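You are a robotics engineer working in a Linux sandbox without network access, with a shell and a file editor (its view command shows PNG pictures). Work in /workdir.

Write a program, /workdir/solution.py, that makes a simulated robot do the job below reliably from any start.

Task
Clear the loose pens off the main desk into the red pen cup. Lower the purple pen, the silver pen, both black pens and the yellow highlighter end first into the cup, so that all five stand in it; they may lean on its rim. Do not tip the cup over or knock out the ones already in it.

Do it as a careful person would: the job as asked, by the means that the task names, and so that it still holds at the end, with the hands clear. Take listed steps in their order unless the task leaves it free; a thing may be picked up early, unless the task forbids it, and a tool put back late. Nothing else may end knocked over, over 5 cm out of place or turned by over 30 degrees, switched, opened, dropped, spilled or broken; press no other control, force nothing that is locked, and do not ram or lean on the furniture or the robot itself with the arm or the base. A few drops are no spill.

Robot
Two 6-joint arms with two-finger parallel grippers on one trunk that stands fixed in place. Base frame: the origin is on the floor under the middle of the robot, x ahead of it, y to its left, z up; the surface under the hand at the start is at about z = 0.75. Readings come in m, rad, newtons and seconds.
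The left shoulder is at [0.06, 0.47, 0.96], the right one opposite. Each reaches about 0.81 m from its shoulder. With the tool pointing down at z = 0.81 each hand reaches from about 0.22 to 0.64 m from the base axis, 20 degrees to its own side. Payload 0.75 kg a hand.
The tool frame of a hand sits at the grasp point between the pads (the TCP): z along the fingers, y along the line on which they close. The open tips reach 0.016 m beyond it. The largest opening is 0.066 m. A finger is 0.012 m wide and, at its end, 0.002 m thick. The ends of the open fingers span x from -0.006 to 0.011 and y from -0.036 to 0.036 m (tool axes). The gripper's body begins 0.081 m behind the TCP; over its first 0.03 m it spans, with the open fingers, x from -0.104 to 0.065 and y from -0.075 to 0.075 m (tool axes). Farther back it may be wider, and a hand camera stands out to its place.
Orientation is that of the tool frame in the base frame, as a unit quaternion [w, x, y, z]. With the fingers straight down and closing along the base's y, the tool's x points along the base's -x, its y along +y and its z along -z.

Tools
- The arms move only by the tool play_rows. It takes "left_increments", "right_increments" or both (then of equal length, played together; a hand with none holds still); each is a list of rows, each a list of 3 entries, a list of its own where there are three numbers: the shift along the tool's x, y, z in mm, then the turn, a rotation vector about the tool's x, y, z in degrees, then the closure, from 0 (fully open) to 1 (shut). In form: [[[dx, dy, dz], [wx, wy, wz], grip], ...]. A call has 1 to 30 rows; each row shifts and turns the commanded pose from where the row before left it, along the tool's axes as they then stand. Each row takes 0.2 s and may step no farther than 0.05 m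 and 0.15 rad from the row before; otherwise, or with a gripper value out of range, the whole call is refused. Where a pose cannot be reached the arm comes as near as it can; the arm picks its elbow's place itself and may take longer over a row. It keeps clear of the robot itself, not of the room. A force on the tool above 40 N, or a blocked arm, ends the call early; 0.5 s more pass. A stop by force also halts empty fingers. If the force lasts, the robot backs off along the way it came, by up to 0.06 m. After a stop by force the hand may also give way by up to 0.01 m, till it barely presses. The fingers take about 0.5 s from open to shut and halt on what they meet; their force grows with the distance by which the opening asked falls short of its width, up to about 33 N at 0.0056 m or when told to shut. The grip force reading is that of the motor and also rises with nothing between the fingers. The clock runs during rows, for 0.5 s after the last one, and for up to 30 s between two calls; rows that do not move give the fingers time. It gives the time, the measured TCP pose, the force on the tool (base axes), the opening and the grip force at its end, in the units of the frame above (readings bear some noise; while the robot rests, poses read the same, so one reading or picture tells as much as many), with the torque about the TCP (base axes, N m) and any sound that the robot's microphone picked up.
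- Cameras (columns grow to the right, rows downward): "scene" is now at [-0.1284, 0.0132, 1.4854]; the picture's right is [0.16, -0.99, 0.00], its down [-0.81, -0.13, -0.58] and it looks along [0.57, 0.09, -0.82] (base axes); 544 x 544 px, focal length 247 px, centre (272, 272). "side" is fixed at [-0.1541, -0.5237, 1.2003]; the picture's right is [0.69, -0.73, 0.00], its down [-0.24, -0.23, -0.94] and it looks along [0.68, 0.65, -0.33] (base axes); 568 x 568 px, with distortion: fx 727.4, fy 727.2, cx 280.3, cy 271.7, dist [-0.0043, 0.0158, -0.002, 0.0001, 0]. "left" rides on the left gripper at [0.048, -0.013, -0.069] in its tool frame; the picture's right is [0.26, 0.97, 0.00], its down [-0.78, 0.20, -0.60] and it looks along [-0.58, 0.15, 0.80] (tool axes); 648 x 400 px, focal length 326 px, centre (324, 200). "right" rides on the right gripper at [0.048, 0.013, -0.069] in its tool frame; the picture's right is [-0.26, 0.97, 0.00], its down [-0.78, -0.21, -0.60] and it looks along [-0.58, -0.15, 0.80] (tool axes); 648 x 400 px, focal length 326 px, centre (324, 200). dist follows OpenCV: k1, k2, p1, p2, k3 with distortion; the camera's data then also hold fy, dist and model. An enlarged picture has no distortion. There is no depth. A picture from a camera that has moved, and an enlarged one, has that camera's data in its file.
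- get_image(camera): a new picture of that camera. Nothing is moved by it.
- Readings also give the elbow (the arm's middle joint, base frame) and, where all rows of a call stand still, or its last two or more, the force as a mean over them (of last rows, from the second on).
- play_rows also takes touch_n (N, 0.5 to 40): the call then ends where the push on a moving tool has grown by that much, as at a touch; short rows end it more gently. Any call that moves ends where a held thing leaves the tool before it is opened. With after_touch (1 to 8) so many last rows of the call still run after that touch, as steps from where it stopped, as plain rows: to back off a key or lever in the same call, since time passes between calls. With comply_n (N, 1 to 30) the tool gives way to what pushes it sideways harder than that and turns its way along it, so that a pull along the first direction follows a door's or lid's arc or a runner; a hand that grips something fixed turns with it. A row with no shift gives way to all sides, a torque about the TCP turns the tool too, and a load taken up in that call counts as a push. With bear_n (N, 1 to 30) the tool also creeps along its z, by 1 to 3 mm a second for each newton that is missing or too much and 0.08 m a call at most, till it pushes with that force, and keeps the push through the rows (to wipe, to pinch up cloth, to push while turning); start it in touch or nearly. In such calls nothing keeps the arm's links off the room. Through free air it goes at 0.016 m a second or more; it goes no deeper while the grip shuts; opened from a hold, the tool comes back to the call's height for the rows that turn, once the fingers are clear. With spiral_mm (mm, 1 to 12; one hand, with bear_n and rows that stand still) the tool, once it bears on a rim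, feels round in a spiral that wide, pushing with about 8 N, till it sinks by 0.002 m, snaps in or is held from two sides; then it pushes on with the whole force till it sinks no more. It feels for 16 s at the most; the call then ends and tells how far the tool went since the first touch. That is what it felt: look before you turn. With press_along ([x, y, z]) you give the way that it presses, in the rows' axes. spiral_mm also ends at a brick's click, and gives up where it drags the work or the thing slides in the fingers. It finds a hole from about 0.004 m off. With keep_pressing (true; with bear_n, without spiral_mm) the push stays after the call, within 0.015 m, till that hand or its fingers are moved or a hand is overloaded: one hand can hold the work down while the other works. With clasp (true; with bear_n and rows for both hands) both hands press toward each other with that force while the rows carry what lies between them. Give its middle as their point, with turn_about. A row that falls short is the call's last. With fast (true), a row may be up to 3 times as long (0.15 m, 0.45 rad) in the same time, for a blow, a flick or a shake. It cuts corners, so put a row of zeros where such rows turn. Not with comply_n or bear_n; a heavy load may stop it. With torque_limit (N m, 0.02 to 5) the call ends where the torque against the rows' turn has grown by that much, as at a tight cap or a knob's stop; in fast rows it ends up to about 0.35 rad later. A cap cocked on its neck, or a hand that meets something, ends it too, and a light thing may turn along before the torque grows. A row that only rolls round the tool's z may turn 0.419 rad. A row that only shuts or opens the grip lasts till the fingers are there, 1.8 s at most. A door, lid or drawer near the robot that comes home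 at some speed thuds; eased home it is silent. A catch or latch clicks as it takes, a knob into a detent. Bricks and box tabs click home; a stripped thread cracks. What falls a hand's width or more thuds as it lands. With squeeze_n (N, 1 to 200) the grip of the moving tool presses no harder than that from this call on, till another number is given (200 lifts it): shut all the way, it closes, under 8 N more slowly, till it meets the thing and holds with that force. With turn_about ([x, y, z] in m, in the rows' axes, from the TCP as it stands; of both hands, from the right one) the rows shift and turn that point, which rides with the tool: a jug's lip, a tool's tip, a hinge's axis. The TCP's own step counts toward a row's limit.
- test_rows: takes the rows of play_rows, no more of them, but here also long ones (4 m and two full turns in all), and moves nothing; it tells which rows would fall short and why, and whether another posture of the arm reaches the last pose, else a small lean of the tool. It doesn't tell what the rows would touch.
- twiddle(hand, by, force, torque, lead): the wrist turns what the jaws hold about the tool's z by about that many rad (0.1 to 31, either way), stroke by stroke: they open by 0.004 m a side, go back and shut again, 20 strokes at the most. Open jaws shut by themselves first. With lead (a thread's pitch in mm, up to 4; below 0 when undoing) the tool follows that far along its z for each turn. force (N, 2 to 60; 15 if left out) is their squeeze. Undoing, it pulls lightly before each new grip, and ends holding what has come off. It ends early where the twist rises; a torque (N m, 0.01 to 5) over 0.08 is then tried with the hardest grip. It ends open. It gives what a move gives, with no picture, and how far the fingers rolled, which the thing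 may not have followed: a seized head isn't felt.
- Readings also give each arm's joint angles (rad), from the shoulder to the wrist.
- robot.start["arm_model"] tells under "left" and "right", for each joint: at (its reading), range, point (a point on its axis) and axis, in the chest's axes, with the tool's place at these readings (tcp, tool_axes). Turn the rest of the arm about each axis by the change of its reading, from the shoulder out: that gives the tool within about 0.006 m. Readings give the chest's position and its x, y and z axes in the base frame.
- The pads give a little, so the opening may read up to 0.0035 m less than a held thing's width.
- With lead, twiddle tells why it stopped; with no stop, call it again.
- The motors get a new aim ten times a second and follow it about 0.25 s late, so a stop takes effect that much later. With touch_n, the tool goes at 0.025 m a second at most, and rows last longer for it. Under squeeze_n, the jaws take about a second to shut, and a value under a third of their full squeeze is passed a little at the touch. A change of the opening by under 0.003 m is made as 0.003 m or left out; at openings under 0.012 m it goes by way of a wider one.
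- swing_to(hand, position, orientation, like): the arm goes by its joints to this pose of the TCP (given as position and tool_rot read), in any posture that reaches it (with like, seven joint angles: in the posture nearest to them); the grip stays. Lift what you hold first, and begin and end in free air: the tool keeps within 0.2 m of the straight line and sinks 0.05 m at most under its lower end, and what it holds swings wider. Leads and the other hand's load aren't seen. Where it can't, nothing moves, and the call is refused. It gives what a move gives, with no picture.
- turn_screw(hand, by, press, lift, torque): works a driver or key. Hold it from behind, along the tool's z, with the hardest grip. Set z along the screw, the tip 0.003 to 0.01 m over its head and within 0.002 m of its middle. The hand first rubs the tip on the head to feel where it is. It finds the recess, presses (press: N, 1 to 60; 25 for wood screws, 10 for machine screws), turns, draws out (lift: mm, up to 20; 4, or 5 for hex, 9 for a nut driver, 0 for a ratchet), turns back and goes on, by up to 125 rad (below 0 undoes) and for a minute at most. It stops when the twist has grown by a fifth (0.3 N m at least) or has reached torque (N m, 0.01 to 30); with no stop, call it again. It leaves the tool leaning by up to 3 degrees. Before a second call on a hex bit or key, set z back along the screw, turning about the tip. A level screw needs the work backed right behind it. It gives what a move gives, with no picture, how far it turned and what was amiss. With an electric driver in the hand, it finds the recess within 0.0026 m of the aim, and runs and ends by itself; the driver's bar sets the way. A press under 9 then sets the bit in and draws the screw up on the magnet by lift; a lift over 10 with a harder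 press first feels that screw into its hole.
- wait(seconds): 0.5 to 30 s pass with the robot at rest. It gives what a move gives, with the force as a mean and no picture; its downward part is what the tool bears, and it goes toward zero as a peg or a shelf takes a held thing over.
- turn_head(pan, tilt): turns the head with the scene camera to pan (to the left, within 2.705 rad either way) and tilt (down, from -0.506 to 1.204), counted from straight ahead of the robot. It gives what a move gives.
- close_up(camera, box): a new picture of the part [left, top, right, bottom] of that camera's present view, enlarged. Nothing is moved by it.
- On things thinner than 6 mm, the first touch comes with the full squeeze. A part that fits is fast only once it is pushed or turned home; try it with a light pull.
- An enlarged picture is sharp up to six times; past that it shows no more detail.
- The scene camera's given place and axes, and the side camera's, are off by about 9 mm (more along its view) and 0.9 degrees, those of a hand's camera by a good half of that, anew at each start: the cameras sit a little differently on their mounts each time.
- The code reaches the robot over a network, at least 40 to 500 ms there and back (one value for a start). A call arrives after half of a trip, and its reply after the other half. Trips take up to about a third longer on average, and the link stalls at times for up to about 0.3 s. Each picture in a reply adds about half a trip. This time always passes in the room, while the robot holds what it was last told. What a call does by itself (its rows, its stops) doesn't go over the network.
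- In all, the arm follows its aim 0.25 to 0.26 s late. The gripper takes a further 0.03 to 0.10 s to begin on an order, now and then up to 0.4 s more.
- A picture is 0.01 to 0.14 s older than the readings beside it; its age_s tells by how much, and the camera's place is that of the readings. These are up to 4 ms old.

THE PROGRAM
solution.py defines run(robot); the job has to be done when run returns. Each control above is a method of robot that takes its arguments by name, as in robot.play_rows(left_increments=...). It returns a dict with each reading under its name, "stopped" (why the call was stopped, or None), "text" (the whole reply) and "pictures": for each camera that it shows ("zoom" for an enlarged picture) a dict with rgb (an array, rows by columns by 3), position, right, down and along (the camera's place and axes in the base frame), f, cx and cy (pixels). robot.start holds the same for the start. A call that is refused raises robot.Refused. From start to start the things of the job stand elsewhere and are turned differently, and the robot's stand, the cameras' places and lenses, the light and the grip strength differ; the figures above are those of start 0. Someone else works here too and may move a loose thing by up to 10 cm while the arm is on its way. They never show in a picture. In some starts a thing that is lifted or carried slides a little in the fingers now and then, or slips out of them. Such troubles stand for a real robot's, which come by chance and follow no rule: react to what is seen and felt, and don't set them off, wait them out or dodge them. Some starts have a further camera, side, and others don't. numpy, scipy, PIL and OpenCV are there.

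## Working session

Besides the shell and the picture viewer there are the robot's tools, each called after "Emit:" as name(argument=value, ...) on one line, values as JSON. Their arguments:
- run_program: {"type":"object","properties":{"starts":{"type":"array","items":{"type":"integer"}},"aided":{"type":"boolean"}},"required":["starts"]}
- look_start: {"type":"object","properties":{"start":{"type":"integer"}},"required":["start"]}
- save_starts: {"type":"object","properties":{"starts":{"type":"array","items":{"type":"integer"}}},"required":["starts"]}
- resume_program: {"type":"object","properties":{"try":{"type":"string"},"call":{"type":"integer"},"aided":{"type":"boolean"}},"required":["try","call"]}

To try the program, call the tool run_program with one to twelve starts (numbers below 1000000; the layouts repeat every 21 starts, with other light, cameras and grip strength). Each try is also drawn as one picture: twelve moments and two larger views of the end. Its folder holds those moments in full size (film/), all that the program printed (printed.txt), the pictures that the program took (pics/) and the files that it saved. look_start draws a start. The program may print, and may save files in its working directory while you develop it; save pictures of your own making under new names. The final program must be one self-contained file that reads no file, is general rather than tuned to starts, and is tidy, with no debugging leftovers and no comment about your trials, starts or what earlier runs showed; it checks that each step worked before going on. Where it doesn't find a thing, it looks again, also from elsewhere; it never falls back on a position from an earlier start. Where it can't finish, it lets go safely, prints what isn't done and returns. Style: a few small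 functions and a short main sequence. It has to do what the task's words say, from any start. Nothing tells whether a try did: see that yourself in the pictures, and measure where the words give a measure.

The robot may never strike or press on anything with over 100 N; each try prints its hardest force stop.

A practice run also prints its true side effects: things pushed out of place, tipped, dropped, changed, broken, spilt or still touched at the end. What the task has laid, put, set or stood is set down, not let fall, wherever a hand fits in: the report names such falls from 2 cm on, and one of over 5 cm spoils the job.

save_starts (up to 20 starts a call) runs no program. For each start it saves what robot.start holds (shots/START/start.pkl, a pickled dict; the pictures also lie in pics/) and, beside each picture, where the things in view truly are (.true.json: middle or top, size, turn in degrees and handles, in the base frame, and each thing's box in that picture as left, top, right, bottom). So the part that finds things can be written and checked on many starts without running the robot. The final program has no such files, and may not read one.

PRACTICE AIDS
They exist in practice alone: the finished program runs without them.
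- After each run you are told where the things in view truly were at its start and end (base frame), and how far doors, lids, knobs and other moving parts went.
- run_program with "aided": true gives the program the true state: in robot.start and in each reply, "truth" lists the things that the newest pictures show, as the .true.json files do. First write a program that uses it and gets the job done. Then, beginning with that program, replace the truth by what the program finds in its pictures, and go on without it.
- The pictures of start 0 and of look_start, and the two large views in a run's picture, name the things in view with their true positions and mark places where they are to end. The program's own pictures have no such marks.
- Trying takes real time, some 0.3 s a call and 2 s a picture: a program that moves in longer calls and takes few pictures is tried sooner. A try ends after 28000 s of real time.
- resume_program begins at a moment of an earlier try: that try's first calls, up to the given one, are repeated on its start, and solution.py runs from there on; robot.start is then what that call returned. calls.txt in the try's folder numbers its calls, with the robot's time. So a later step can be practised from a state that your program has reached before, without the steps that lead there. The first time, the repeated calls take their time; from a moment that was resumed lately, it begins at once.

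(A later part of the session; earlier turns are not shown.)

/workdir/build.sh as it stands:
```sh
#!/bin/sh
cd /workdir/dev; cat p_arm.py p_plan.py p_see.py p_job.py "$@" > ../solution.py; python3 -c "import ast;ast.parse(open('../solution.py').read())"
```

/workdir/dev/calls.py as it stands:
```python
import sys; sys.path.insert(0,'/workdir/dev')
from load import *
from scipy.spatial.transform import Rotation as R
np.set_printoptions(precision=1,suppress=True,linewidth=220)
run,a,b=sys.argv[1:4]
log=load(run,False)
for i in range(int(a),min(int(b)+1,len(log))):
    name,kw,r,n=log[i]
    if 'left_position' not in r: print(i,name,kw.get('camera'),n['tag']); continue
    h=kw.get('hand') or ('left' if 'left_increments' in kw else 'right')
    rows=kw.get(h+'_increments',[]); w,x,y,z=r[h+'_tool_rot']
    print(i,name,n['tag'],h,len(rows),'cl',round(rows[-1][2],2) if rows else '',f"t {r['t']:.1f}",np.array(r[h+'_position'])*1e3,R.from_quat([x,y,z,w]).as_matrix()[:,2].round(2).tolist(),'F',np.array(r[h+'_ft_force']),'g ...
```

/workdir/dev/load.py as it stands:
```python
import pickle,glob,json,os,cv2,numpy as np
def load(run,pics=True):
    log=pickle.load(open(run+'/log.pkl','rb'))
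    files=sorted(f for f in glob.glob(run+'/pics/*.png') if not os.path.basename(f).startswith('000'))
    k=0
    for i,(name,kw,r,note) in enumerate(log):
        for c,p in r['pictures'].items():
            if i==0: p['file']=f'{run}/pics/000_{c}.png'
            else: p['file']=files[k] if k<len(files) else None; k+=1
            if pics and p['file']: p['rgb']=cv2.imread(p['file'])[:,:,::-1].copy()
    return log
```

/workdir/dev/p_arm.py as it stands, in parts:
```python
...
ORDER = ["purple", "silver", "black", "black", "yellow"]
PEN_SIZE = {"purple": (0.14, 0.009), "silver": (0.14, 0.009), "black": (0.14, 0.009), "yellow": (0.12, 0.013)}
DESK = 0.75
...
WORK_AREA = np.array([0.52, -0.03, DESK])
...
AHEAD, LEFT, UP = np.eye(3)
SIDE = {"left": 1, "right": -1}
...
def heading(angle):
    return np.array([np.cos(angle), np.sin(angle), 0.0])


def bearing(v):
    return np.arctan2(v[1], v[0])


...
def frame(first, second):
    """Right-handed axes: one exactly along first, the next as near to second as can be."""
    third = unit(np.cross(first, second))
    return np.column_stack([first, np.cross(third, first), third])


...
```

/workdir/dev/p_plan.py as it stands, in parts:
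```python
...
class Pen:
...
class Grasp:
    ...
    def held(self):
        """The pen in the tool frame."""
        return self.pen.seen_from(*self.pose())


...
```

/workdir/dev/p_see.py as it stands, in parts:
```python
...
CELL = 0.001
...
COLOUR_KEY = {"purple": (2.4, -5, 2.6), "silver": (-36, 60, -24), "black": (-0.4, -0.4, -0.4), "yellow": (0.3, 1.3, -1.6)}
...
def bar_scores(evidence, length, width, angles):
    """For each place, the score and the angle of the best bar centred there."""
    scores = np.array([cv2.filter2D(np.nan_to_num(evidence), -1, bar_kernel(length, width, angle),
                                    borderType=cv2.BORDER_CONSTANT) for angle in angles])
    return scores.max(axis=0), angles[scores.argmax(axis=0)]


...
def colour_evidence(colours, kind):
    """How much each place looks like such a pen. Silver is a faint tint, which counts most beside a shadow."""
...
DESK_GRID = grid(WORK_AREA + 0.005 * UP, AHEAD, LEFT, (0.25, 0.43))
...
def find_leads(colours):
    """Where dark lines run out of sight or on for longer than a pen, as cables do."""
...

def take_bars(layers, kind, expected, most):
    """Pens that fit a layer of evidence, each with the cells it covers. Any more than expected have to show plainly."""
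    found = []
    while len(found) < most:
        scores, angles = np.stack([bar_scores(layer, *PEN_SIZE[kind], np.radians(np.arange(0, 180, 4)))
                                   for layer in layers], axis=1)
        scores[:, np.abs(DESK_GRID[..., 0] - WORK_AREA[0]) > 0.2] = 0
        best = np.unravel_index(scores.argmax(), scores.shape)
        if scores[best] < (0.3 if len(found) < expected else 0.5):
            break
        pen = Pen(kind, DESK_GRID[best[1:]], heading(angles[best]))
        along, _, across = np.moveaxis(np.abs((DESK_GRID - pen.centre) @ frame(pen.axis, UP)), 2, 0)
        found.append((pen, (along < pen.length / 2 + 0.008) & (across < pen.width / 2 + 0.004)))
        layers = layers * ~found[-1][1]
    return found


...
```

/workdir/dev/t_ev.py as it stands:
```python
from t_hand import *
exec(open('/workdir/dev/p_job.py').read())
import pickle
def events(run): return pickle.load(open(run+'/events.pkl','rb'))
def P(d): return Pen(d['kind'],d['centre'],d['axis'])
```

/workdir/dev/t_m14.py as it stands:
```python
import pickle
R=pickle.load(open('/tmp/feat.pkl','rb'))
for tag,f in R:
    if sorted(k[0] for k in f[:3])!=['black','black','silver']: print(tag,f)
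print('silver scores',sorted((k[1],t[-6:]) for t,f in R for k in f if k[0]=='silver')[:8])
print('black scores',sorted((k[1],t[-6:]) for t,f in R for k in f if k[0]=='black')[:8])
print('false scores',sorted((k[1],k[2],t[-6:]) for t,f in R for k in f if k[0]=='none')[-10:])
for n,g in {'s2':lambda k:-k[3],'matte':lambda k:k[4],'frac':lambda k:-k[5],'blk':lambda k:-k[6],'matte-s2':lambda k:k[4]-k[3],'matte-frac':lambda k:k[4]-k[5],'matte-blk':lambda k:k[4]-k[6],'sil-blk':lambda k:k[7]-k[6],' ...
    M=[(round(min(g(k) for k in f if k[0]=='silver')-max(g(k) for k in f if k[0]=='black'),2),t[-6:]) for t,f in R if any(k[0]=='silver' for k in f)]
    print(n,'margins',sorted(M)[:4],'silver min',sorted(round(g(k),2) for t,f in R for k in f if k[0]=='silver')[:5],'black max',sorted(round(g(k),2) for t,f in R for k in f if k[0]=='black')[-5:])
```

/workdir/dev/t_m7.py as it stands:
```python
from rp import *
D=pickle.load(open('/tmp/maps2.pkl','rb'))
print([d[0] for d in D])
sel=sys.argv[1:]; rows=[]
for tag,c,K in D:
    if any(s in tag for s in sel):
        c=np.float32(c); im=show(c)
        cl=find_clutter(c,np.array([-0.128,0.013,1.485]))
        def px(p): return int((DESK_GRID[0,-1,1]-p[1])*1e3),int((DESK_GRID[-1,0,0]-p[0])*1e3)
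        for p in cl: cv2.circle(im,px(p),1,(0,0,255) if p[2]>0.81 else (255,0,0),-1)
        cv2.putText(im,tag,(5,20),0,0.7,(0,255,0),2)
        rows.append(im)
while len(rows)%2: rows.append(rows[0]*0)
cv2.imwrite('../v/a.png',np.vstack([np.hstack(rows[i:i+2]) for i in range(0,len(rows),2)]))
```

```bash
cd /workdir/dev; sed -i 's/^for tag,f in R:$/print("rest",sorted((k[1],k[0],t[-6:]) for t,f in R for k in f[3:])[-5:]); R=[(t,f[:3]) for t,f in R]\nfor tag,f in R:/' t_m14.py; python3 t_m14.py
```

```text
rest [(0.3, 'none', 'art115'), (0.3, 'none', 'art130'), (0.31, 'none', 'art163'), (0.33, 'silver', '2_55:5'), (0.36, 'none', 'art161')]
silver scores [(0.43, 'art159'), (0.46, '1_45:5'), (0.56, '2_54:5'), (0.56, '2_56:5'), (0.59, '2_58:5'), (0.6, 'art114'), (0.6, 'art114'), (0.61, 'art121')]
black scores [(0.46, 'art115'), (0.48, 'art120'), (0.49, '2_59:5'), (0.5, '2_56:5'), (0.5, '2_57:5'), (0.5, 'art128'), (0.54, '2_57:5'), (0.54, '2_60:5')]
false scores []
s2 margins [(0.04, 'art115'), (0.12, '2_56:5'), (0.13, '2_59:5'), (0.16, '2_55:5')] silver min [-0.25, -0.25, -0.23, -0.22, -0.21] black max [-0.33, -0.33, -0.32, -0.3, -0.28]
matte margins [(0.11, '2_58:5'), (0.12, '2_56:5'), (0.15, 'art121'), (0.15, 'art121')] silver min [0.23, 0.25, 0.26, 0.27, 0.27] black max [0.18, 0.19, 0.19, 0.2, 0.2]
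frac margins [(0.03, 'art115'), (0.05, '2_56:5'), (0.05, '2_59:5'), (0.09, '2_55:5')] silver min [-0.21, -0.21, -0.2, -0.2, -0.19] black max [-0.21, -0.2, -0.2, -0.2, -0.19]
blk margins [(0.03, '2_56:5'), (0.04, '2_59:5'), (0.07, '2_55:5'), (0.09, 'art115')] silver min [-0.2, -0.19, -0.18, -0.17, -0.17] black max [-0.21, -0.21, -0.2, -0.2, -0.19]
matte-s2 margins [(0.23, 'art115'), (0.24, '2_56:5'), (0.36, '2_55:5'), (0.36, '2_59:5')] silver min [0.03, 0.05, 0.09, 0.1, 0.1] black max [-0.16, -0.16, -0.14, -0.12, -0.11]
matte-frac margins [(0.16, '2_56:5'), (0.22, 'art115'), (0.28, '2_59:5'), (0.3, '2_55:5')] silver min [0.04, 0.08, 0.12, 0.12, 0.12] black max [-0.04, -0.03, -0.02, -0.02, 0.01]
matte-blk margins [(0.14, '2_56:5'), (0.27, '2_55:5'), (0.27, '2_59:5'), (0.29, 'art115')] silver min [0.05, 0.1, 0.13, 0.14, 0.15] black max [-0.04, -0.04, -0.01, -0.01, -0.0]
sil-blk margins [(0.01, '2_55:5'), (0.01, '2_56:5'), (0.05, 'art155'), (0.09, '1_45:5')] silver min [0.08, 0.11, 0.16, 0.17, 0.19] black max [0.14, 0.14, 0.15, 0.22, 0.28]
sil-2s2 margins [(0.22, '2_56:5'), (0.22, 'art115'), (0.26, '2_55:5'), (0.36, 'art155')] silver min [-0.19, -0.18, -0.08, -0.07, -0.07] black max [-0.33, -0.29, -0.25, -0.25, -0.22]
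```

```bash
cd /workdir/dev; python3 - <<'E'
s=open('p_see.py').read()
old=s[s.index("def take_bars"):]
new='''def cells_near(pen, margin):
    along, _, across = np.moveaxis(np.abs((DESK_GRID - pen.centre) @ frame(pen.axis, UP)), 2, 0)
    return (along < pen.length / 2 + 0.008) & (across < pen.width / 2 + margin)


def take_bars(layers, kind, expected, most):
    """Pens that fit one of these layers of evidence. Any more than expected have to show plainly."""
    pens = []
    while len(pens) < most:
        scores, angles = np.stack([bar_scores(layer, *PEN_SIZE[kind], np.radians(np.arange(0, 180, 4)))
                                   for layer in layers], axis=1)
        scores[:, np.abs(DESK_GRID[..., 0] - WORK_AREA[0]) > 0.2] = 0
        best = np.unravel_index(scores.argmax(), scores.shape)
        if scores[best] < (0.35 if len(pens) < expected else 0.5):
            break
        pens.append(Pen(kind, DESK_GRID[best[1:]], heading(angles[best])))
        layers = layers * ~cells_near(pens[-1], 0.006)
    return pens


def paleness(colours, silver, pen):
    """Above 0 for a silver pen, which is about as bright as the desk, and below 0 for a black one, glinting or not."""
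    shade, cells = colours @ np.float32(COLOUR_KEY["black"]), cells_near(pen, 0.006)
    shade = shade[cells] - np.nanmedian(shade[cells_near(pen, 0.025)])
    return np.nanmean(silver[cells] * (np.abs(shade) < 0.5) - shade ** 2) + 0.04


def find_pens(colours, expected):
    """The loose pens on a map of the desk."""
    pens, free = [], ~find_leads(colours)
    for kind in ("yellow", "purple"):
        for pen in take_bars([colour_evidence(colours, kind)], kind, expected.count(kind), 1):
            pens.append(pen)
            free &= ~cells_near(pen, 0.006)
    silver, black = (np.nan_to_num(colour_evidence(colours, kind)) * free for kind in ("silver", "black"))
    plain = take_bars([silver, black], "black", expected.count("black") + expected.count("silver"), 3)
    plain.sort(key=lambda pen: paleness(colours, silver, pen))
    if len(plain) == 3 or (plain and paleness(colours, silver, plain[-1]) > 0):
        plain[-1].kind = "silver"
    return pens + plain


def bulky_points(mask):
    parts = ndimage.label(ndimage.binary_opening(mask, np.ones((25, 25))))[0]
    large = (parts > 0) & (np.bincount(parts.ravel())[parts] * CELL ** 2 > 0.006)
    return DESK_GRID[::8, ::8][large[::8, ::8]]


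def find_clutter(colours, eye):
    """Points on top of the bulky things: those paler in tint than the desk, and dark ones, taken to be taller."""
    tint, shade = (colours @ np.float32(COLOUR_KEY[key]) for key in ("silver", "black"))
    tint = cv2.blur(np.nan_to_num(tint - np.nanmedian(tint)), (9, 9)).clip(0)
    pale = bulky_points(cv2.morphologyEx(tint, cv2.MORPH_TOPHAT, np.ones((201, 1))) > 0.68)
    dark = bulky_points((shade - np.nanmedian(shade) > 0.65) & (DESK_GRID[..., 0] > WORK_AREA[0] - 0.05))
    return np.vstack([pale + 0.04 * UP, dark + 0.07 * UP, dark + 0.07 * (eye - dark) / (eye[2] - DESK)])
'''
s=s.replace(old,new); open('p_see.py','w').write(s)
E
cat > t_m6.py <<'E'
from rp import *
cv2.setNumThreads(1)
D=pickle.load(open('/tmp/maps2.pkl','rb'))[int(sys.argv[1])::2]; N=[]
for tag,c,K in D:
    c=np.float32(c); K=[Pen(*k) for k in K]
    if len(sys.argv)<3:
        pens=find_pens(c,ORDER)
        err=[min([np.linalg.norm((p.centre-k.centre)[:2]) for p in pens if k.kind==p.kind],default=9) for k in K]
        if max(err)>0.02 or len(pens)!=5: print(tag,len(pens),np.round(err,3))
    cl=find_clutter(c,np.array([-0.128,0.013,1.485])); d=cl[cl[:,2]>0.81]; p=cl[cl[:,2]<0.81]; N.append((len(d)//2,len(p)))
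    for n,x in(('dark',d),('pale',p)):
        x=x[x[:,1]<0.16]
        if len(x): print(tag,n,len(x),x.min(0).round(2)[:2],x.max(0).round(2)[:2])
print(N)
E
(python3 t_m6.py 0 & python3 t_m6.py 1; wait) 2>&1 | grep -v -i Warn
```

```text
017_start159 pale 25 [0.63 0.14] [0.69 0.16]
[(0, 346), (0, 373), (243, 423), (164, 415), (130, 341), (221, 489), (0, 343), (0, 291), (0, 286), (164, 431), (263, 422), (226, 422), (118, 358), (228, 411), (199, 376), (0, 311), (273, 408), (0, 310), (278, 408), (0, 317), (0, 351), (176, 389), (0, 323), (226, 386), (101, 331), (265, 401), (0, 313), (232, 403), (0, 282), (0, 311), (178, 435), (0, 334), (0, 529), (284, 461)]
012_55:5 pale 151 [ 0.73 -0.31] [ 0.77 -0.1 ]
[(145, 349), (0, 303), (314, 435), (258, 377), (0, 307), (175, 374), (246, 520), (0, 303), (267, 428), (0, 324), (140, 380), (199, 377), (0, 301), (199, 476), (117, 362), (112, 330), (0, 317), (112, 332), (0, 306), (120, 433), (294, 571), (259, 432), (0, 324), (164, 356), (0, 307), (184, 425), (0, 324), (0, 265), (0, 329), (237, 396), (241, 412), (217, 438), (0, 273), (0, 296)]
```

```bash
cd /workdir/dev; sed -i 's/c=np.float32(c); im=show(c)/c=np.float32(c); im=show(c-np.nanmedian(c)+4.8)/' t_m7.py; python3 t_m7.py 166 161 159 55:5 42:5 44:5 >/dev/null
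```

```text
(no output)
```

View /workdir/v/a.png

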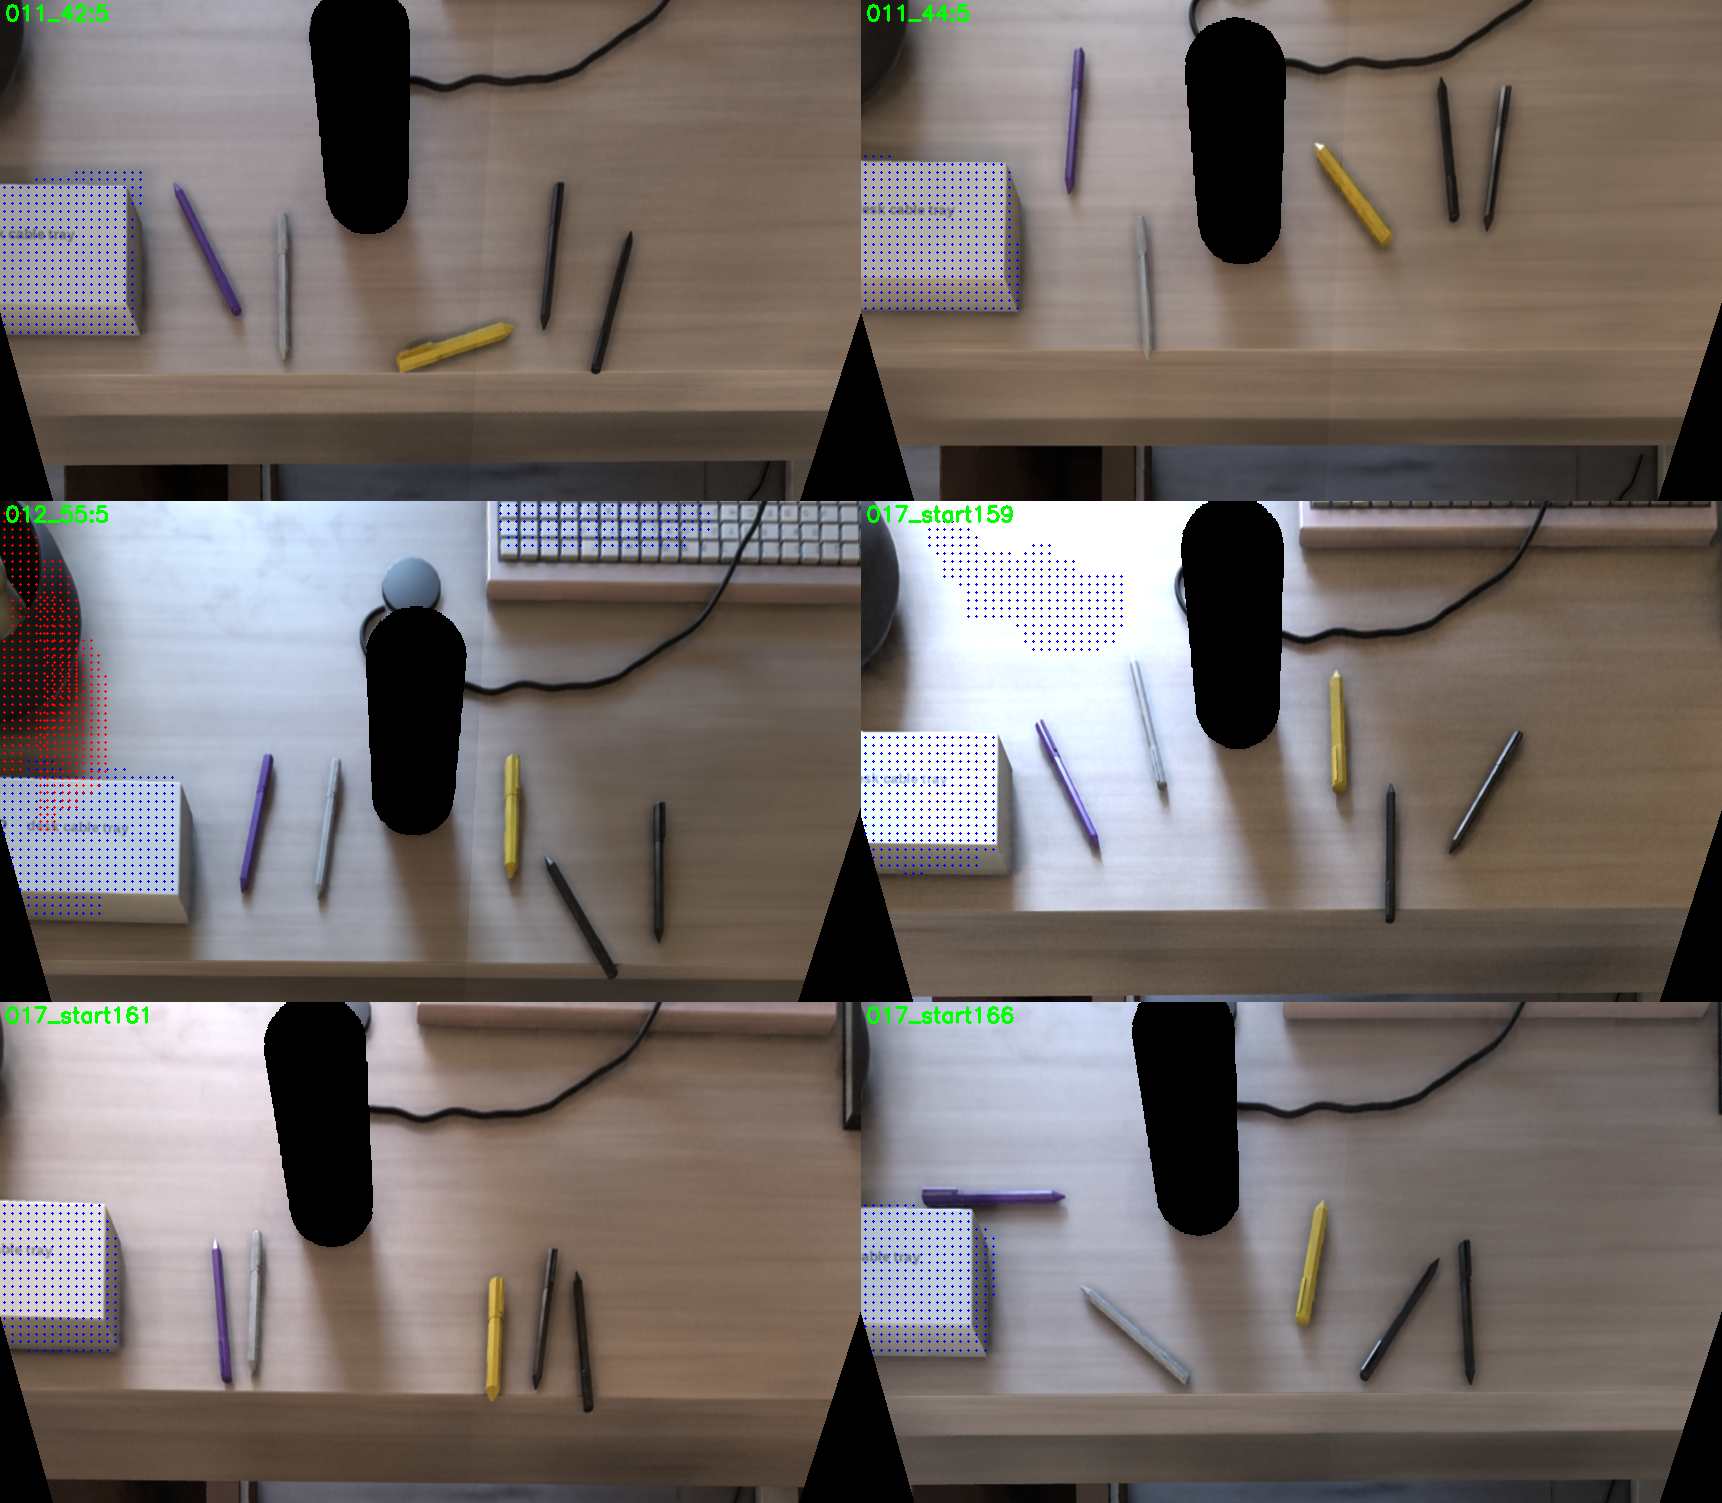

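```bash
cd /workdir/dev; python3 - <<'E'
s=open('p_see.py').read()
s=s.replace('''    """Points on top of the bulky things: those paler in tint than the desk, and dark ones, taken to be taller."""''','''    """Points on top of the bulky things: pale ones are taken to be low; dark ones, and what is off the map, tall."""''')
s=s.replace('''    dark = bulky_points((shade - np.nanmedian(shade) > 0.65) & (DESK_GRID[..., 0] > WORK_AREA[0] - 0.05))
    return np.vstack([pale + 0.04 * UP, dark + 0.07 * UP, dark + 0.07 * (eye - dark) / (eye[2] - DESK)])
''','''    tall = np.vstack([bulky_points(shade - np.nanmedian(shade) > 0.65), DESK_GRID[::8, 0], DESK_GRID[::8, -1]])
    tall = tall[tall[:, 0] > WORK_AREA[0]]
    return np.vstack([pale + 0.04 * UP, tall + 0.07 * UP, tall + 0.07 * (eye - tall) / (eye[2] - DESK)])
''')
open('p_see.py','w').write(s)
E
python3 t_ins.py 2>&1 | tail -60
```

```text
14516 y l 1 -3 134 11 [15, -8] [-27]
14616 s l 1 16 0 9 [0, 0] [98]
14616 y r 4 28 2 13 [0, 0] [87, 4, -93, 49]
14616 y r 4 24 11 13 [0, 0] [85, 0, -84, 43]
14616 y r 4 -2 17 13 [-1, 0] [85, -7, -78, 39]
16316 b r 2 -1 48 12 [0, 0] [-50, 73]
16316 b r 3 6 48 14 [0, 0] [-50, 76, 20]
16316 y r 4 2 48 14 [11, 2] [-50, 47, 20, 0]
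14717 s l 1 2 4 11 [-1, -1] [103]
14717 y r 4 30 76 9 [-1, -3] [87, -33, 51, 0]
14717 y r 4 27 35 9 [4, 1] [98, -27, -144, 5]
14717 y r 4 -3 31 9 [-1, 1] [100, -36, -139, -9]
14817 s l 1 20 9 11 [0, 0] [90]
14817 s l 1 53 16 10 [0, -1] [83]
14817 s l 1 -7 24 10 [0, 0] [85]
14817 y r 4 -8 37 14 [0, 0] [99, 16, 60, -72]
14917 s l 1 23 5 10 [0, 0] [103]
14917 s l 1 26 21 10 [0, -1] [79]
14917 s l 1 2 18 10 [0, -1] [81]
14917 b r 3 2 12 8 [-4, 10] [75, 110, -121]
14917 y r 4 39 8 1 [0, 0] [29, 133, -97, -164]
14917 y r 4 2 13 6 [9, 7] [45, 131, -99, -178]
15217 s l 1 14 19 10 [2, 0] [80]
15317 y r 4 -4 100 2 [12, 5] [-5, 62, 72, 14]
15417 s l 1 -3 4 10 [0, 0] [95]
15517 b l 2 2 19 10 [0, 0] [118, -78]
15517 y r 3 43 30 8 [2, 6] [123, 73, -72]
15517 y r 3 -1 38 14 [-1, 0] [123, 78, -72]
15517 s l 4 22 11 14 [0, 0] [137, 110, -72, 34]
15517 s l 4 22 17 13 [8, 6] [149, 115, -72, 25]
15517 s l 4 23 3 13 [-1, 0] [144, 102, -77, -27]
15717 y r 4 99 69 13 [0, 0] [21, 111, -27, -24]
15717 y r 4 27 79 14 [0, 0] [21, 111, -27, -24]
15717 y r 4 -4 43 14 [-1, -3] [9, 111, -62, -29]
15917 b r 3 -8 17 3 [0, -1] [106, 12, -95]
16117 s l 1 0 27 10 [0, 0] [82]
16117 b r 2 13 139 2 [8, 6] [80, 27]
16117 b r 3 9 6 2 [-1, 2] [79, 21, -106]
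16117 y r 4 22 18 3 [0, 0] [140, 7, -135, -94]
16117 y r 4 64 5 -8 [1, 1] [176, 51, -141, -104]
16117 y r 4 48 0 -8 [0, 0] [180, 80, -139, -109]
16117 y r 4 54 9 -3 [2, 17] [176, 75, -139, -106]
16117 y r 4 30 16 3 [-1, 2] [-176, 76, -131, -96]
16117 y r 4 60 6 -8 [2, 2] [-173, 121, -139, -112]
16117 y r 4 58 13 -8 [0, 0] [-170, 119, -131, -106]
16117 y r 4 30 13 -8 [-3, 3] [-170, 119, -131, -106]
16417 s l 1 18 60 7 [0, 0] [49]
16417 y l 4 21 15 -2 [2, 1] [90, 9, 45, 49]
16417 y l 4 9 10 -4 [13, 4] [105, 17, 63, 56]
16617 s l 1 -4 1 8 [0, 0] [108]
16617 b r 3 0 0 3 [2, 6] [128, 63, -112]
16617 y l 4 22 11 11 [-4, -1] [128, 54, -113, -70]
16617 y l 4 95 28 9 [0, 0] [148, 80, -101, -94]
16617 y l 4 26 28 10 [-1, -2] [148, 80, -101, -94]
229
p 46 7 [ 0.2 -0.2]
s 46 9 [ 0.8 -0. ]
b 78 1 [0.7 0.6]
y 59 26 [2.3 0.5]
(array([ 6, 11, 22, 21, 20, 30, 48, 26, 18, 12,  9,  6]), array([-180, -150, -120,  -90,  -60,  -30,    0,   30,   60,   90,  120,  150,  180]))
```

```bash
cd /workdir; grep -n -B3 -A3 '!' runs/017_start152/dbg.txt | cut -c1-330; python3 dev/calls.py runs/017_start152 192 206 | cut -c1-230; echo; grep -n -B3 -A3 '!' runs/017_start147/dbg.txt | cut -c1-330
```

```text
1-SURVEY t 12 cup [519, -1] ypsbb true [530, -2] []
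2-PLAN purple left stub 25 tilt 30 roll 0 at [0.356 0.134] az 8 cost 4.0 call 9
3-   lift [150, 0]   offset [6, 2, 0] p5
4: |p7 0.66[8, -17] -0d  !trace_lying call 17 pic 8: the pen is not where it was
5:  !pick call 17 pic 8: the pen is not where it was
6:  !stow call 18 pic 8: the pen is not where it was
7-SURVEY t 52 cup [519, -1] ypsbb true [530, -2] []
8-PLAN purple left stub 25 tilt 30 roll 0 at [0.415 0.11 ] az 8 cost 4.2 call 25
9-   lift [111, 0]   offset [6, 2, 0] p13
--
25-SURVEY t 389 cup [521, -2] yb true [531, -3] [([10, 8], 1), ([-7, 19], 1), ([4, 0], 0)]
26-PLAN black right stub 25 tilt 30 roll 0 at [ 0.328 -0.271] az 0 cost 4.4 call 185
27-   lift [150, 40]   offset [8, -4, 0] p49
28: |p51 0.70[16, -5] 2d |p52 0.75[3, 2] -0d |p53 0.75[0, 1] -0d  !descend call 202 pic 53: stopped in row 4 (right hand): the force on the tool passed its limit at 48 N (the readings are from after the
29:  !pick call 202 pic 53: stopped in row 4 (right hand): the force on the tool passed its limit at 48 N (the readings are from after the
30:  !stow call 203 pic 53: stopped in row 4 (right hand): the force on the tool passed its limit at 48 N (the readings are from after the
31-SURVEY t 444 cup [521, -2] yb true [531, -3] [([10, 8], 1), ([-7, 19], 1), ([4, 0], 0)]
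32-PLAN black right stub 25 tilt 20 roll -7 at [ 0.328 -0.271] az 0 cost 5.4 call 210
33-   lift [150, 0]   offset [7, -2, 0] p58
192 play_rows move right 9 cl 0.61 t 417.3 [ 331.6 -279.9  814.8] [0.5, 0.02, -0.87] F [-8.4 -6.8  5.8] gap 0.0258 0.0 [0.83, 0.15, 2.47, -1.22, 0.38, 1.92] 
193 get_image right close_in
194 play_rows move right 5 cl 0.61 t 419.9 [ 355.3 -276.1  790.8] [0.5, 0.02, -0.87] F [-8.  -4.5  6.5] gap 0.0258 0.0 [0.77, 0.28, 2.4, -1.41, 0.34, 2.06] 
195 get_image right close_in
196 play_rows move right 4 cl 0.61 t 422.3 [ 372.3 -273.9  792.8] [0.5, 0.02, -0.87] F [-8.9 -5.7  4.7] gap 0.0258 0.1 [0.73, 0.29, 2.35, -1.35, 0.33, 1.96] 
197 play_rows descend right 4 cl 0.61 t 424.1 [ 371.9 -273.6  780.9] [0.49, 0.03, -0.87] F [-4.4 -1.6  4.4] gap 0.0258 0.2 [0.73, 0.33, 2.35, -1.46, 0.32, 2.07] 
198 play_rows descend right 4 cl 0.61 t 425.8 [ 371.7 -273.5  777.3] [0.49, 0.02, -0.87] F [-3.5 -3.2  5.4] gap 0.0258 0.2 [0.73, 0.35, 2.35, -1.49, 0.32, 2.11] 
199 play_rows descend right 4 cl 0.61 t 427.5 [ 371.9 -273.7  774.2] [0.49, 0.03, -0.87] F [-4.7 -2.1  5.2] gap 0.0258 0.1 [0.73, 0.36, 2.35, -1.53, 0.32, 2.14] 
200 play_rows descend right 4 cl 0.61 t 429.3 [ 371.6 -274.2  770.1] [0.49, 0.02, -0.87] F [-8.3 -6.  11.3] gap 0.026 1.2 [0.73, 0.37, 2.35, -1.56, 0.32, 2.18] 
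201 play_rows descend right 4 cl 0.61 t 431.1 [ 372.4 -273.5  770.3] [0.5, 0.03, -0.86] F [-14.7  -7.9  22.4] gap 0.0269 3.5 [0.74, 0.37, 2.35, -1.59, 0.32, 2.22] 
202 play_rows descend right 4 cl 0.61 t 432.7 [ 372.2 -273.7  770.5] [0.51, 0.02, -0.86] F [-4.4 -2.3  4.4] gap 0.026 1.8 [0.74, 0.37, 2.36, -1.61, 0.33, 2.25] stopped in row 4 (right hand): the force on the tool passed 
203 play_rows move right 12 cl 0.61 t 436.0 [ 369.9 -273.8  937.1] [0.51, 0.03, -0.86] F [  0.8  -0.7 -10.4] gap 0.0258 0.0 [0.74, -0.11, 2.23, -0.54, 0.67, 1.08] 
204 play_rows grip right 3 cl 0.0 t 439.0 [ 369.3 -273.5  937.2] [0.5, 0.03, -0.86] F [-2.8 -1.4 -2.5] gap 0.0658 0.0 [0.74, -0.11, 2.23, -0.53, 0.67, 1.07] 
205 play_rows swing right 21 cl 0.0 t 444.2 [ 379.4 -340.3 1039.7] [0.13, 0.29, -0.95] F [-0.4  1.3 -8.4] gap 0.0658 0.0 [0.24, -0.18, 1.87, 0.27, 1.26, -0.96] 
206 close_up scene survey

13-SURVEY t 205 cup [516, 38] ybb true [542, 25] [([7, 22], 1), ([8, 8], 0)]
14-PLAN black right stub 25 tilt 30 roll 0 at [ 0.338 -0.188] az -12 cost 3.9 call 124
15-   lift [150, 0]   offset [22, -3, 0] p37
16: |p39 0.74[14, -1] -3d  !trace_lying call 135 pic 40: the pen is not where it was
17:  !pick call 135 pic 40: the pen is not where it was
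18:  !stow call 136 pic 40: the pen is not where it was
19-SURVEY t 242 cup [516, 38] ybb true [542, 25] [([7, 22], 1), ([8, 8], 0)]
20-PLAN black right stub 25 tilt 30 roll 0 at [ 0.408 -0.217] az -12 cost 4.0 call 143
21-   lift [115, 0]   offset [22, -10, 0] p47
--
32-PLAN yellow left stub 19 tilt 30 roll 0 at [0.348 0.008] az -72 cost 4.5 call 259
33-   lift [150, 0]   offset [21, -22, 0] p75
34- |p77 0.91[-17, 6] 2d |p78 0.94[-7, 7] -0d |p79 0.88[1, 2] -0d |down 2 [0, -2, 2] F-4 |p80 0.84[-2, 1] -0d |seat [0.6, 0.4, 0.6] F11 gap 0.014
35: |down 2 [2, 0, 2] F-5  !stow call 296 pic 80: out of reach
36-SURVEY t 523 cup [519, 44] y true [544, 32] [([1, 20], 0), ([14, -9], 1), ([4, 5], 0), ([12, 0], 1)]
37-PLAN yellow right stub 19 tilt 30 roll 0 at [ 0.381 -0.103] az 104 cost 3.5 call 303
38-   lift [150, -40]   offset [22, -7, 0] p87
```

```bash
cd /workdir; python3 dev/calls.py runs/017_start147 280 290 | cut -c1-200; cd dev; cat t_lag2.py; cat t_ev.py
```

```text
280 play_rows descend left 4 cl 0.55 t 490.3 [381.9 -13.1 768.8] [0.18, -0.47, -0.87] F [ 1.7  0.2 -3.5] gap 0.0296 0.1 [0.94, 0.78, 1.48, 0.35, 0.4, -0.57] 
281 get_image left pick
282 play_rows grip left 3 cl 0.73 t 492.1 [381.3 -13.7 769.4] [0.18, -0.47, -0.87] F [ 4.7 -4.8 -5.2] gap 0.0176 0.4 [0.94, 0.77, 1.48, 0.35, 0.4, -0.57] 
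283 play_rows move left 4 cl 0.73 t 493.6 [381.  -14.  769.2] [0.17, -0.47, -0.87] F [-5.5  8.4 11.2] gap 0.0176 0.1 [0.94, 0.78, 1.48, 0.36, 0.4, -0.59] 
284 play_rows grip left 3 cl 1.0 t 495.1 [379.4 -15.5 769.4] [0.17, -0.47, -0.86] F [-4.6  6.4 10.6] gap 0.014 32.8 [0.94, 0.78, 1.48, 0.36, 0.4, -0.59] 
285 play_rows move left 12 cl 1.0 t 498.2 [379.5 -17.7 931.7] [0.17, -0.47, -0.87] F [ 1.  -0.2 -8.6] gap 0.014 33.3 [0.94, 0.51, 1.35, 0.19, 0.78, -0.4] 
286 play_rows swing left 4 cl 1.0 t 499.7 [380.1 -12.8 939.4] [0.17, -0.47, -0.86] F [ 12.1 -18.3  -2.8] gap 0.014 33.3 [0.94, 0.49, 1.36, 0.2, 0.79, -0.39] 
287 play_rows move left 10 cl 1.0 t 502.4 [381.9  -8.3 816.7] [0.17, -0.47, -0.87] F [ 2.9 -3.4  5.6] gap 0.014 32.9 [0.93, 0.67, 1.5, 0.31, 0.5, -0.53] 
288 play_rows descend left 4 cl 1.0 t 503.9 [382.1  -7.6 789.9] [0.17, -0.46, -0.87] F [ 2.6 -2.2  5.5] gap 0.014 32.8 [0.93, 0.72, 1.51, 0.34, 0.44, -0.56] 
289 play_rows descend left 4 cl 1.0 t 505.3 [381.1  -7.1 779. ] [0.17, -0.46, -0.87] F [-10.2  11.4   6.4] gap 0.014 33.1 [0.93, 0.74, 1.5, 0.36, 0.43, -0.58] 
290 play_rows descend left 4 cl 1.0 t 506.8 [381.5  -7.8 775.7] [0.17, -0.46, -0.87] F [-8.5 10.6  5.4] gap 0.014 33.4 [0.93, 0.75, 1.5, 0.36, 0.42, -0.58] 
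from rp import *
for run in sys.argv[1:]:
    log=load(run,False); E=events(run)
    for k,(name,a,b,args,err,r) in enumerate(E):
        if name=='descend' and not err and args[3][0]==0.024:
            h=args[0]['hand']; L=[log[i][2] for i in range(a,b)]; H=args[3]
            lag=[round((l[h+'_position'][2]-args[1][2]-z)*1e3) for l,z in zip(L,H)]
            t=next(e for e in E[k+1:] if e[0]=='trace_lying'); nx=next(e for e in E[k+1:] if e[0] in('pinch','descend','pick'))
            if t[5]:
                p,q=Pen(**t[3][1]),Pen(**t[5]); d=((q.point(0)-p.point(0))@frame(p.axis,np.cross(UP,p.axis))*1e3).round()[:2].astype(int).tolist()
            else: d=None
            print(run[-3:],a,p.kind[0],f'e{L[0][h+"_joint angles"][3]:.1f}','h',round(r*1e3),*lag[:-1],'|',lag[-1],d,nx[0] if nx[0]!='pinch' else ('MISS' if nx[4] else ''))
from t_hand import *
exec(open('/workdir/dev/p_job.py').read())
import pickle
def events(run): return pickle.load(open(run+'/events.pkl','rb'))
def P(d): return Pen(d['kind'],d['centre'],d['axis'])
```

```bash
cd /workdir; grep -n -B2 -A1 -m1 'descend call' runs/017_start159/dbg.txt | cut -c1-400; cd dev; cat > t_lag3.py <<'E'
from rp import *
A=[];B=[]
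for run in sorted(glob.glob('../runs/01[5-9]_*')):
    log=load(run,False); E=events(run)
    for k,(name,a,b,args,err,r) in enumerate(E):
        if name=='descend':
            h=args[0]['hand']; H=args[3]; L=[log[i][2] for i in range(a,b) if log[i][3]['tag']=='descend']
            if not err and len(L)<len(H)-1+1: L=L[:-1]
            F=[l[h+'_ft_force'][2] for l in L]; lag=[(l[h+'_position'][2]-args[1][2]-z)*1e3 for l,z in zip(L,H[1:])]
            d=[F[i]-min(F[max(0,i-2):i+1]) for i in range(len(F))]
            if len(d)<2: continue
            (A if H[0]<0.1 else B).append((round(max(d[:-1]),1),round(d[-1],1),round(max(F),1),run[-3:],a,np.round(F).astype(int).tolist()[-7:],np.round(lag).astype(int).tolist()[-7:]))
for L in(A,B):
    print(len(L),'max F',np.percentile([l[2] for l in L],[50,90,99,100]))
    for l in sorted(L)[-12:]: print(l)
E
python3 t_lag3.py
```

```text
29- |p61 0.57[-8, 11] -0d |p62 0.53[-10, 1] -0d |p63 0.51[-4, -1] -0d |down 5 [0, 2, 6] F-4 |p64 0.44[-7, 1] -0d |seat [0.1, -0.7, -0.4] F5 gap 0.0139
30-   p65 held 0.93 d [-17, 1, -20] tip [14, -61, 138] axis [-0.01 -0.   -1.  ] err [-16, 1, 12]
31:  !descend call 271 pic 65: stopped in row 4 (right hand): the held thing left the tool; the commanded pose is now the measured one
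32-  !insert call 271 pic 65: stopped in row 4 (right hand): the held thing left the tool; the commanded pose is now the measured one
195 max F [13.7   22.46  28.908 33.5  ]
(11.1, 0.0, 17.1, '153', 24, [5, 5, 6, 6, 12, 17, -4], [3, 1, 0, 1, 1, 5, 9])
(11.2, 0.0, 16.6, '159', 24, [4, 6, 6, 5, 11, 17, -6], [3, 3, 3, 3, 2, 5, 9])
(11.7, 0.0, 19.0, '149', 87, [6, 6, 6, 7, 14, 19, -5], [2, 1, 0, 0, 1, 4, 8])
(11.7, 20.2, 27.2, '152', 142, [5, 5, 5, 7, 17, 27], [2, 1, 0, 1, 5, 8])
(11.8, 14.9, 24.8, '148', 170, [5, 6, 6, 10, 18, 25], [-2, 0, 0, 1, 5, 9])
(13.3, 0.0, 21.3, '148', 21, [5, 6, 5, 8, 17, 21, -6], [2, 1, 1, 2, 3, 6, 10])
(13.5, 0.0, 21.3, '163', 28, [5, 6, 6, 8, 14, 21, -7], [1, 2, 2, 1, 2, 6, 10])
(14.0, 16.0, 28.8, '136', 200, [7, 6, 8, 13, 22, 29], [0, 1, 1, 2, 6, 9])
(15.6, 23.9, 30.6, '130', 290, [4, 6, 6, 7, 21, 31], [2, 2, 2, 2, 5, 9])
(15.7, 0.0, 26.1, '161', 137, [5, 6, 6, 10, 18, 26, -5], [2, 3, 1, 2, 4, 7, 11])
(15.7, 25.2, 33.5, '164', 162, [7, 7, 7, 8, 23, 34], [0, 0, 1, 0, 4, 8])
(17.2, 0.0, 22.4, '152', 196, [4, 5, 5, 11, 22, 4], [0, 0, 1, 1, 5, 9])
177 max F [ 7.9    9.7   11.224 11.4  ]
(6.1, 2.4, 7.7, '126', 39, [5, 6, 6, 5, 5, 6, 8], [-3, -3, -3, -3, -2, -1, 4])
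(6.2, 1.2, 6.9, '136', 387, [6, 5, 6, 5, 6, 6, 7], [1, 2, 3, 2, 2, 2, 8])
(7.0, 3.1, 7.2, '145', 572, [5, 4, 5, 4, 5, 4, 7], [-2, -2, -1, -2, -2, -2, 3])
(7.0, 3.5, 9.0, '163', 203, [5, 5, 5, 6, 6, 6, 9], [2, 2, 1, 1, 2, 6, 11])
(7.2, 2.8, 7.6, '163', 260, [6, 6, 5, 5, 5, 5, 8], [0, 0, 0, 0, 0, 1, 6])
(7.5, 2.7, 7.2, '128', 100, [6, 6, 5, 5, 4, 5, 7], [2, 2, 2, 2, 3, 2, 8])
(7.9, 2.8, 7.9, '141', 38, [4, 4, 5, 4, 5, 7, 8], [0, 2, 2, 1, 1, 4, 10])
(7.9, 3.0, 7.9, '157', 291, [6, 6, 6, 6, 5, 6, 8], [1, -1, 2, 2, 1, 1, 7])
(8.7, 3.8, 8.7, '157', 170, [5, 5, 5, 6, 5, 6, 9], [1, 0, 1, 0, 0, 1, 7])
(9.3, 2.6, 7.3, '148', 299, [5, 5, 6, 5, 5, 5, 7], [1, 2, 1, 2, 1, 4, 10])
(9.3, 2.7, 7.9, '155', 294, [4, 5, 5, 4, 5, 6, 8], [1, 1, 1, 1, 1, 5, 11])
(9.3, 3.2, 7.7, '145', 38, [5, 4, 4, 4, 4, 5, 8], [2, 1, 3, 2, 1, 2, 7])
```

```bash
cd /workdir/dev; cat > t_ins2.py <<'E'
from rp import *
rows=[]
def incup(T):
    c=[t for t in T if t['name']=='pen cup']
    if not c: return None
    c=np.array(c[0]['centre']); P=[t for t in T if t['name'] in('pen','highlighter')]
    return [(np.array(t['centre'])-c) for t in P]
for run in sorted(glob.glob(sys.argv[1])):
    log=load(run,False); E=events(run)
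    for k,(name,a,b,args,err,r) in enumerate(E):
        if name=='insert' and not err:
            d=[e for e in E[:k] if e[0]=='descend'][-1]; held=[e for e in E[:k] if e[0]=='sight_held' and e[5]][-1][5]; rot=d[3][2]; ax=rot@held['axis']
            P0=incup(next(log[i][2]['truth'] for i in range(b-1,0,-1) if log[i][2].get('pictures')))
            T1=next((log[i][2]['truth'] for i in range(b,len(log)) if log[i][2].get('pictures')),None); P1=incup(T1) if T1 else None
            Pb=incup(next(log[i][2]['truth'] for i in range(d[1],0,-1) if log[i][2].get('pictures')))
            if not(P0 and P1 and Pb) or not len(P0)==len(P1)==len(Pb): continue
            j=int(np.argmax([p[2] for p in Pb])); ap=heading(bearing(rot[:,2])); s=SIDE[d[3][0]['hand']]
            f=lambda v:(v@ap,v@(np.cross(UP,ap)*s))
            pitch,lean=np.degrees(f(-ax)); e=f(P1[j]); e0=np.array(f(P0[j]))*1e3
            rows.append((held['kind'][0],d[3][0]['hand'][0],round(pitch),round(lean),round(np.degrees(np.arctan2(e[1],e[0]))),round(np.hypot(*e)*1e3),e0.round().astype(int).tolist(),round(d[5]*1e3),run[-3:]))
rows.sort(key=lambda r:r[2])
for lo,hi in((-30,-8),(-8,-3),(-3,2),(2,6),(6,10),(10,30)):
    R=[r for r in rows if lo<=r[2]<hi and r[0]!='y']; print((lo,hi),len(R),'lean',np.median([r[3] for r in R]) if R else '','ends',sorted(r[4] for r in R))
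print([r for r in rows if r[0]=='p'][::3])
E
python3 t_ins2.py '../runs/01[5-9]_*'
```

```text
(-30, -8) 0 lean  ends []
(-8, -3) 20 lean 10.5 ends [-175, -172, -168, -167, -166, 82, 120, 143, 150, 152, 154, 161, 162, 168, 169, 171, 172, 174, 176, 180]
(-3, 2) 53 lean 11.0 ends [-180, -179, -176, -171, -88, 0, 3, 19, 20, 23, 34, 46, 56, 62, 62, 62, 64, 64, 66, 66, 68, 71, 72, 75, 75, 77, 78, 82, 82, 85, 88, 93, 98, 103, 108, 109, 109, 114, 118, 120, 120, 122, 125, 126, 127, 150, 153, 153, 158, 159, 163, 175, 175]
(2, 6) 17 lean 12.0 ends [-110, -83, 5, 10, 15, 34, 44, 46, 49, 65, 70, 82, 84, 94, 111, 123, 179]
(6, 10) 14 lean 12.0 ends [-12, -2, 21, 30, 33, 41, 59, 63, 72, 73, 77, 102, 106, 108]
(10, 30) 3 lean 13.0 ends [5, 15, 50]
[('p', 'l', -7, 10, 120, 20, [8, 21], -11, '164'), ('p', 'l', -4, 11, 161, 11, [2, 8], 1, '152'), ('p', 'l', -1, 12, -179, 13, [4, 5], -2, '124'), ('p', 'l', 0, 12, 46, 13, [3, 8], 2, '163'), ('p', 'l', 1, 12, 62, 12, [-1, -3], -2, '125'), ('p', 'l', 1, 10, 103, 12, [5, 10], -2, '159'), ('p', 'l', 3, 11, 94, 12, [0, 4], -1, '130'), ('p', 'l', 5, 12, 49, 12, [-2, -3], -2, '116'), ('p', 'l', 9, 11, 59, 11, [7, 9], -11, '145'), ('p', 'l', 17, 8, 50, 12, [1, -7], -3, '115')]
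```

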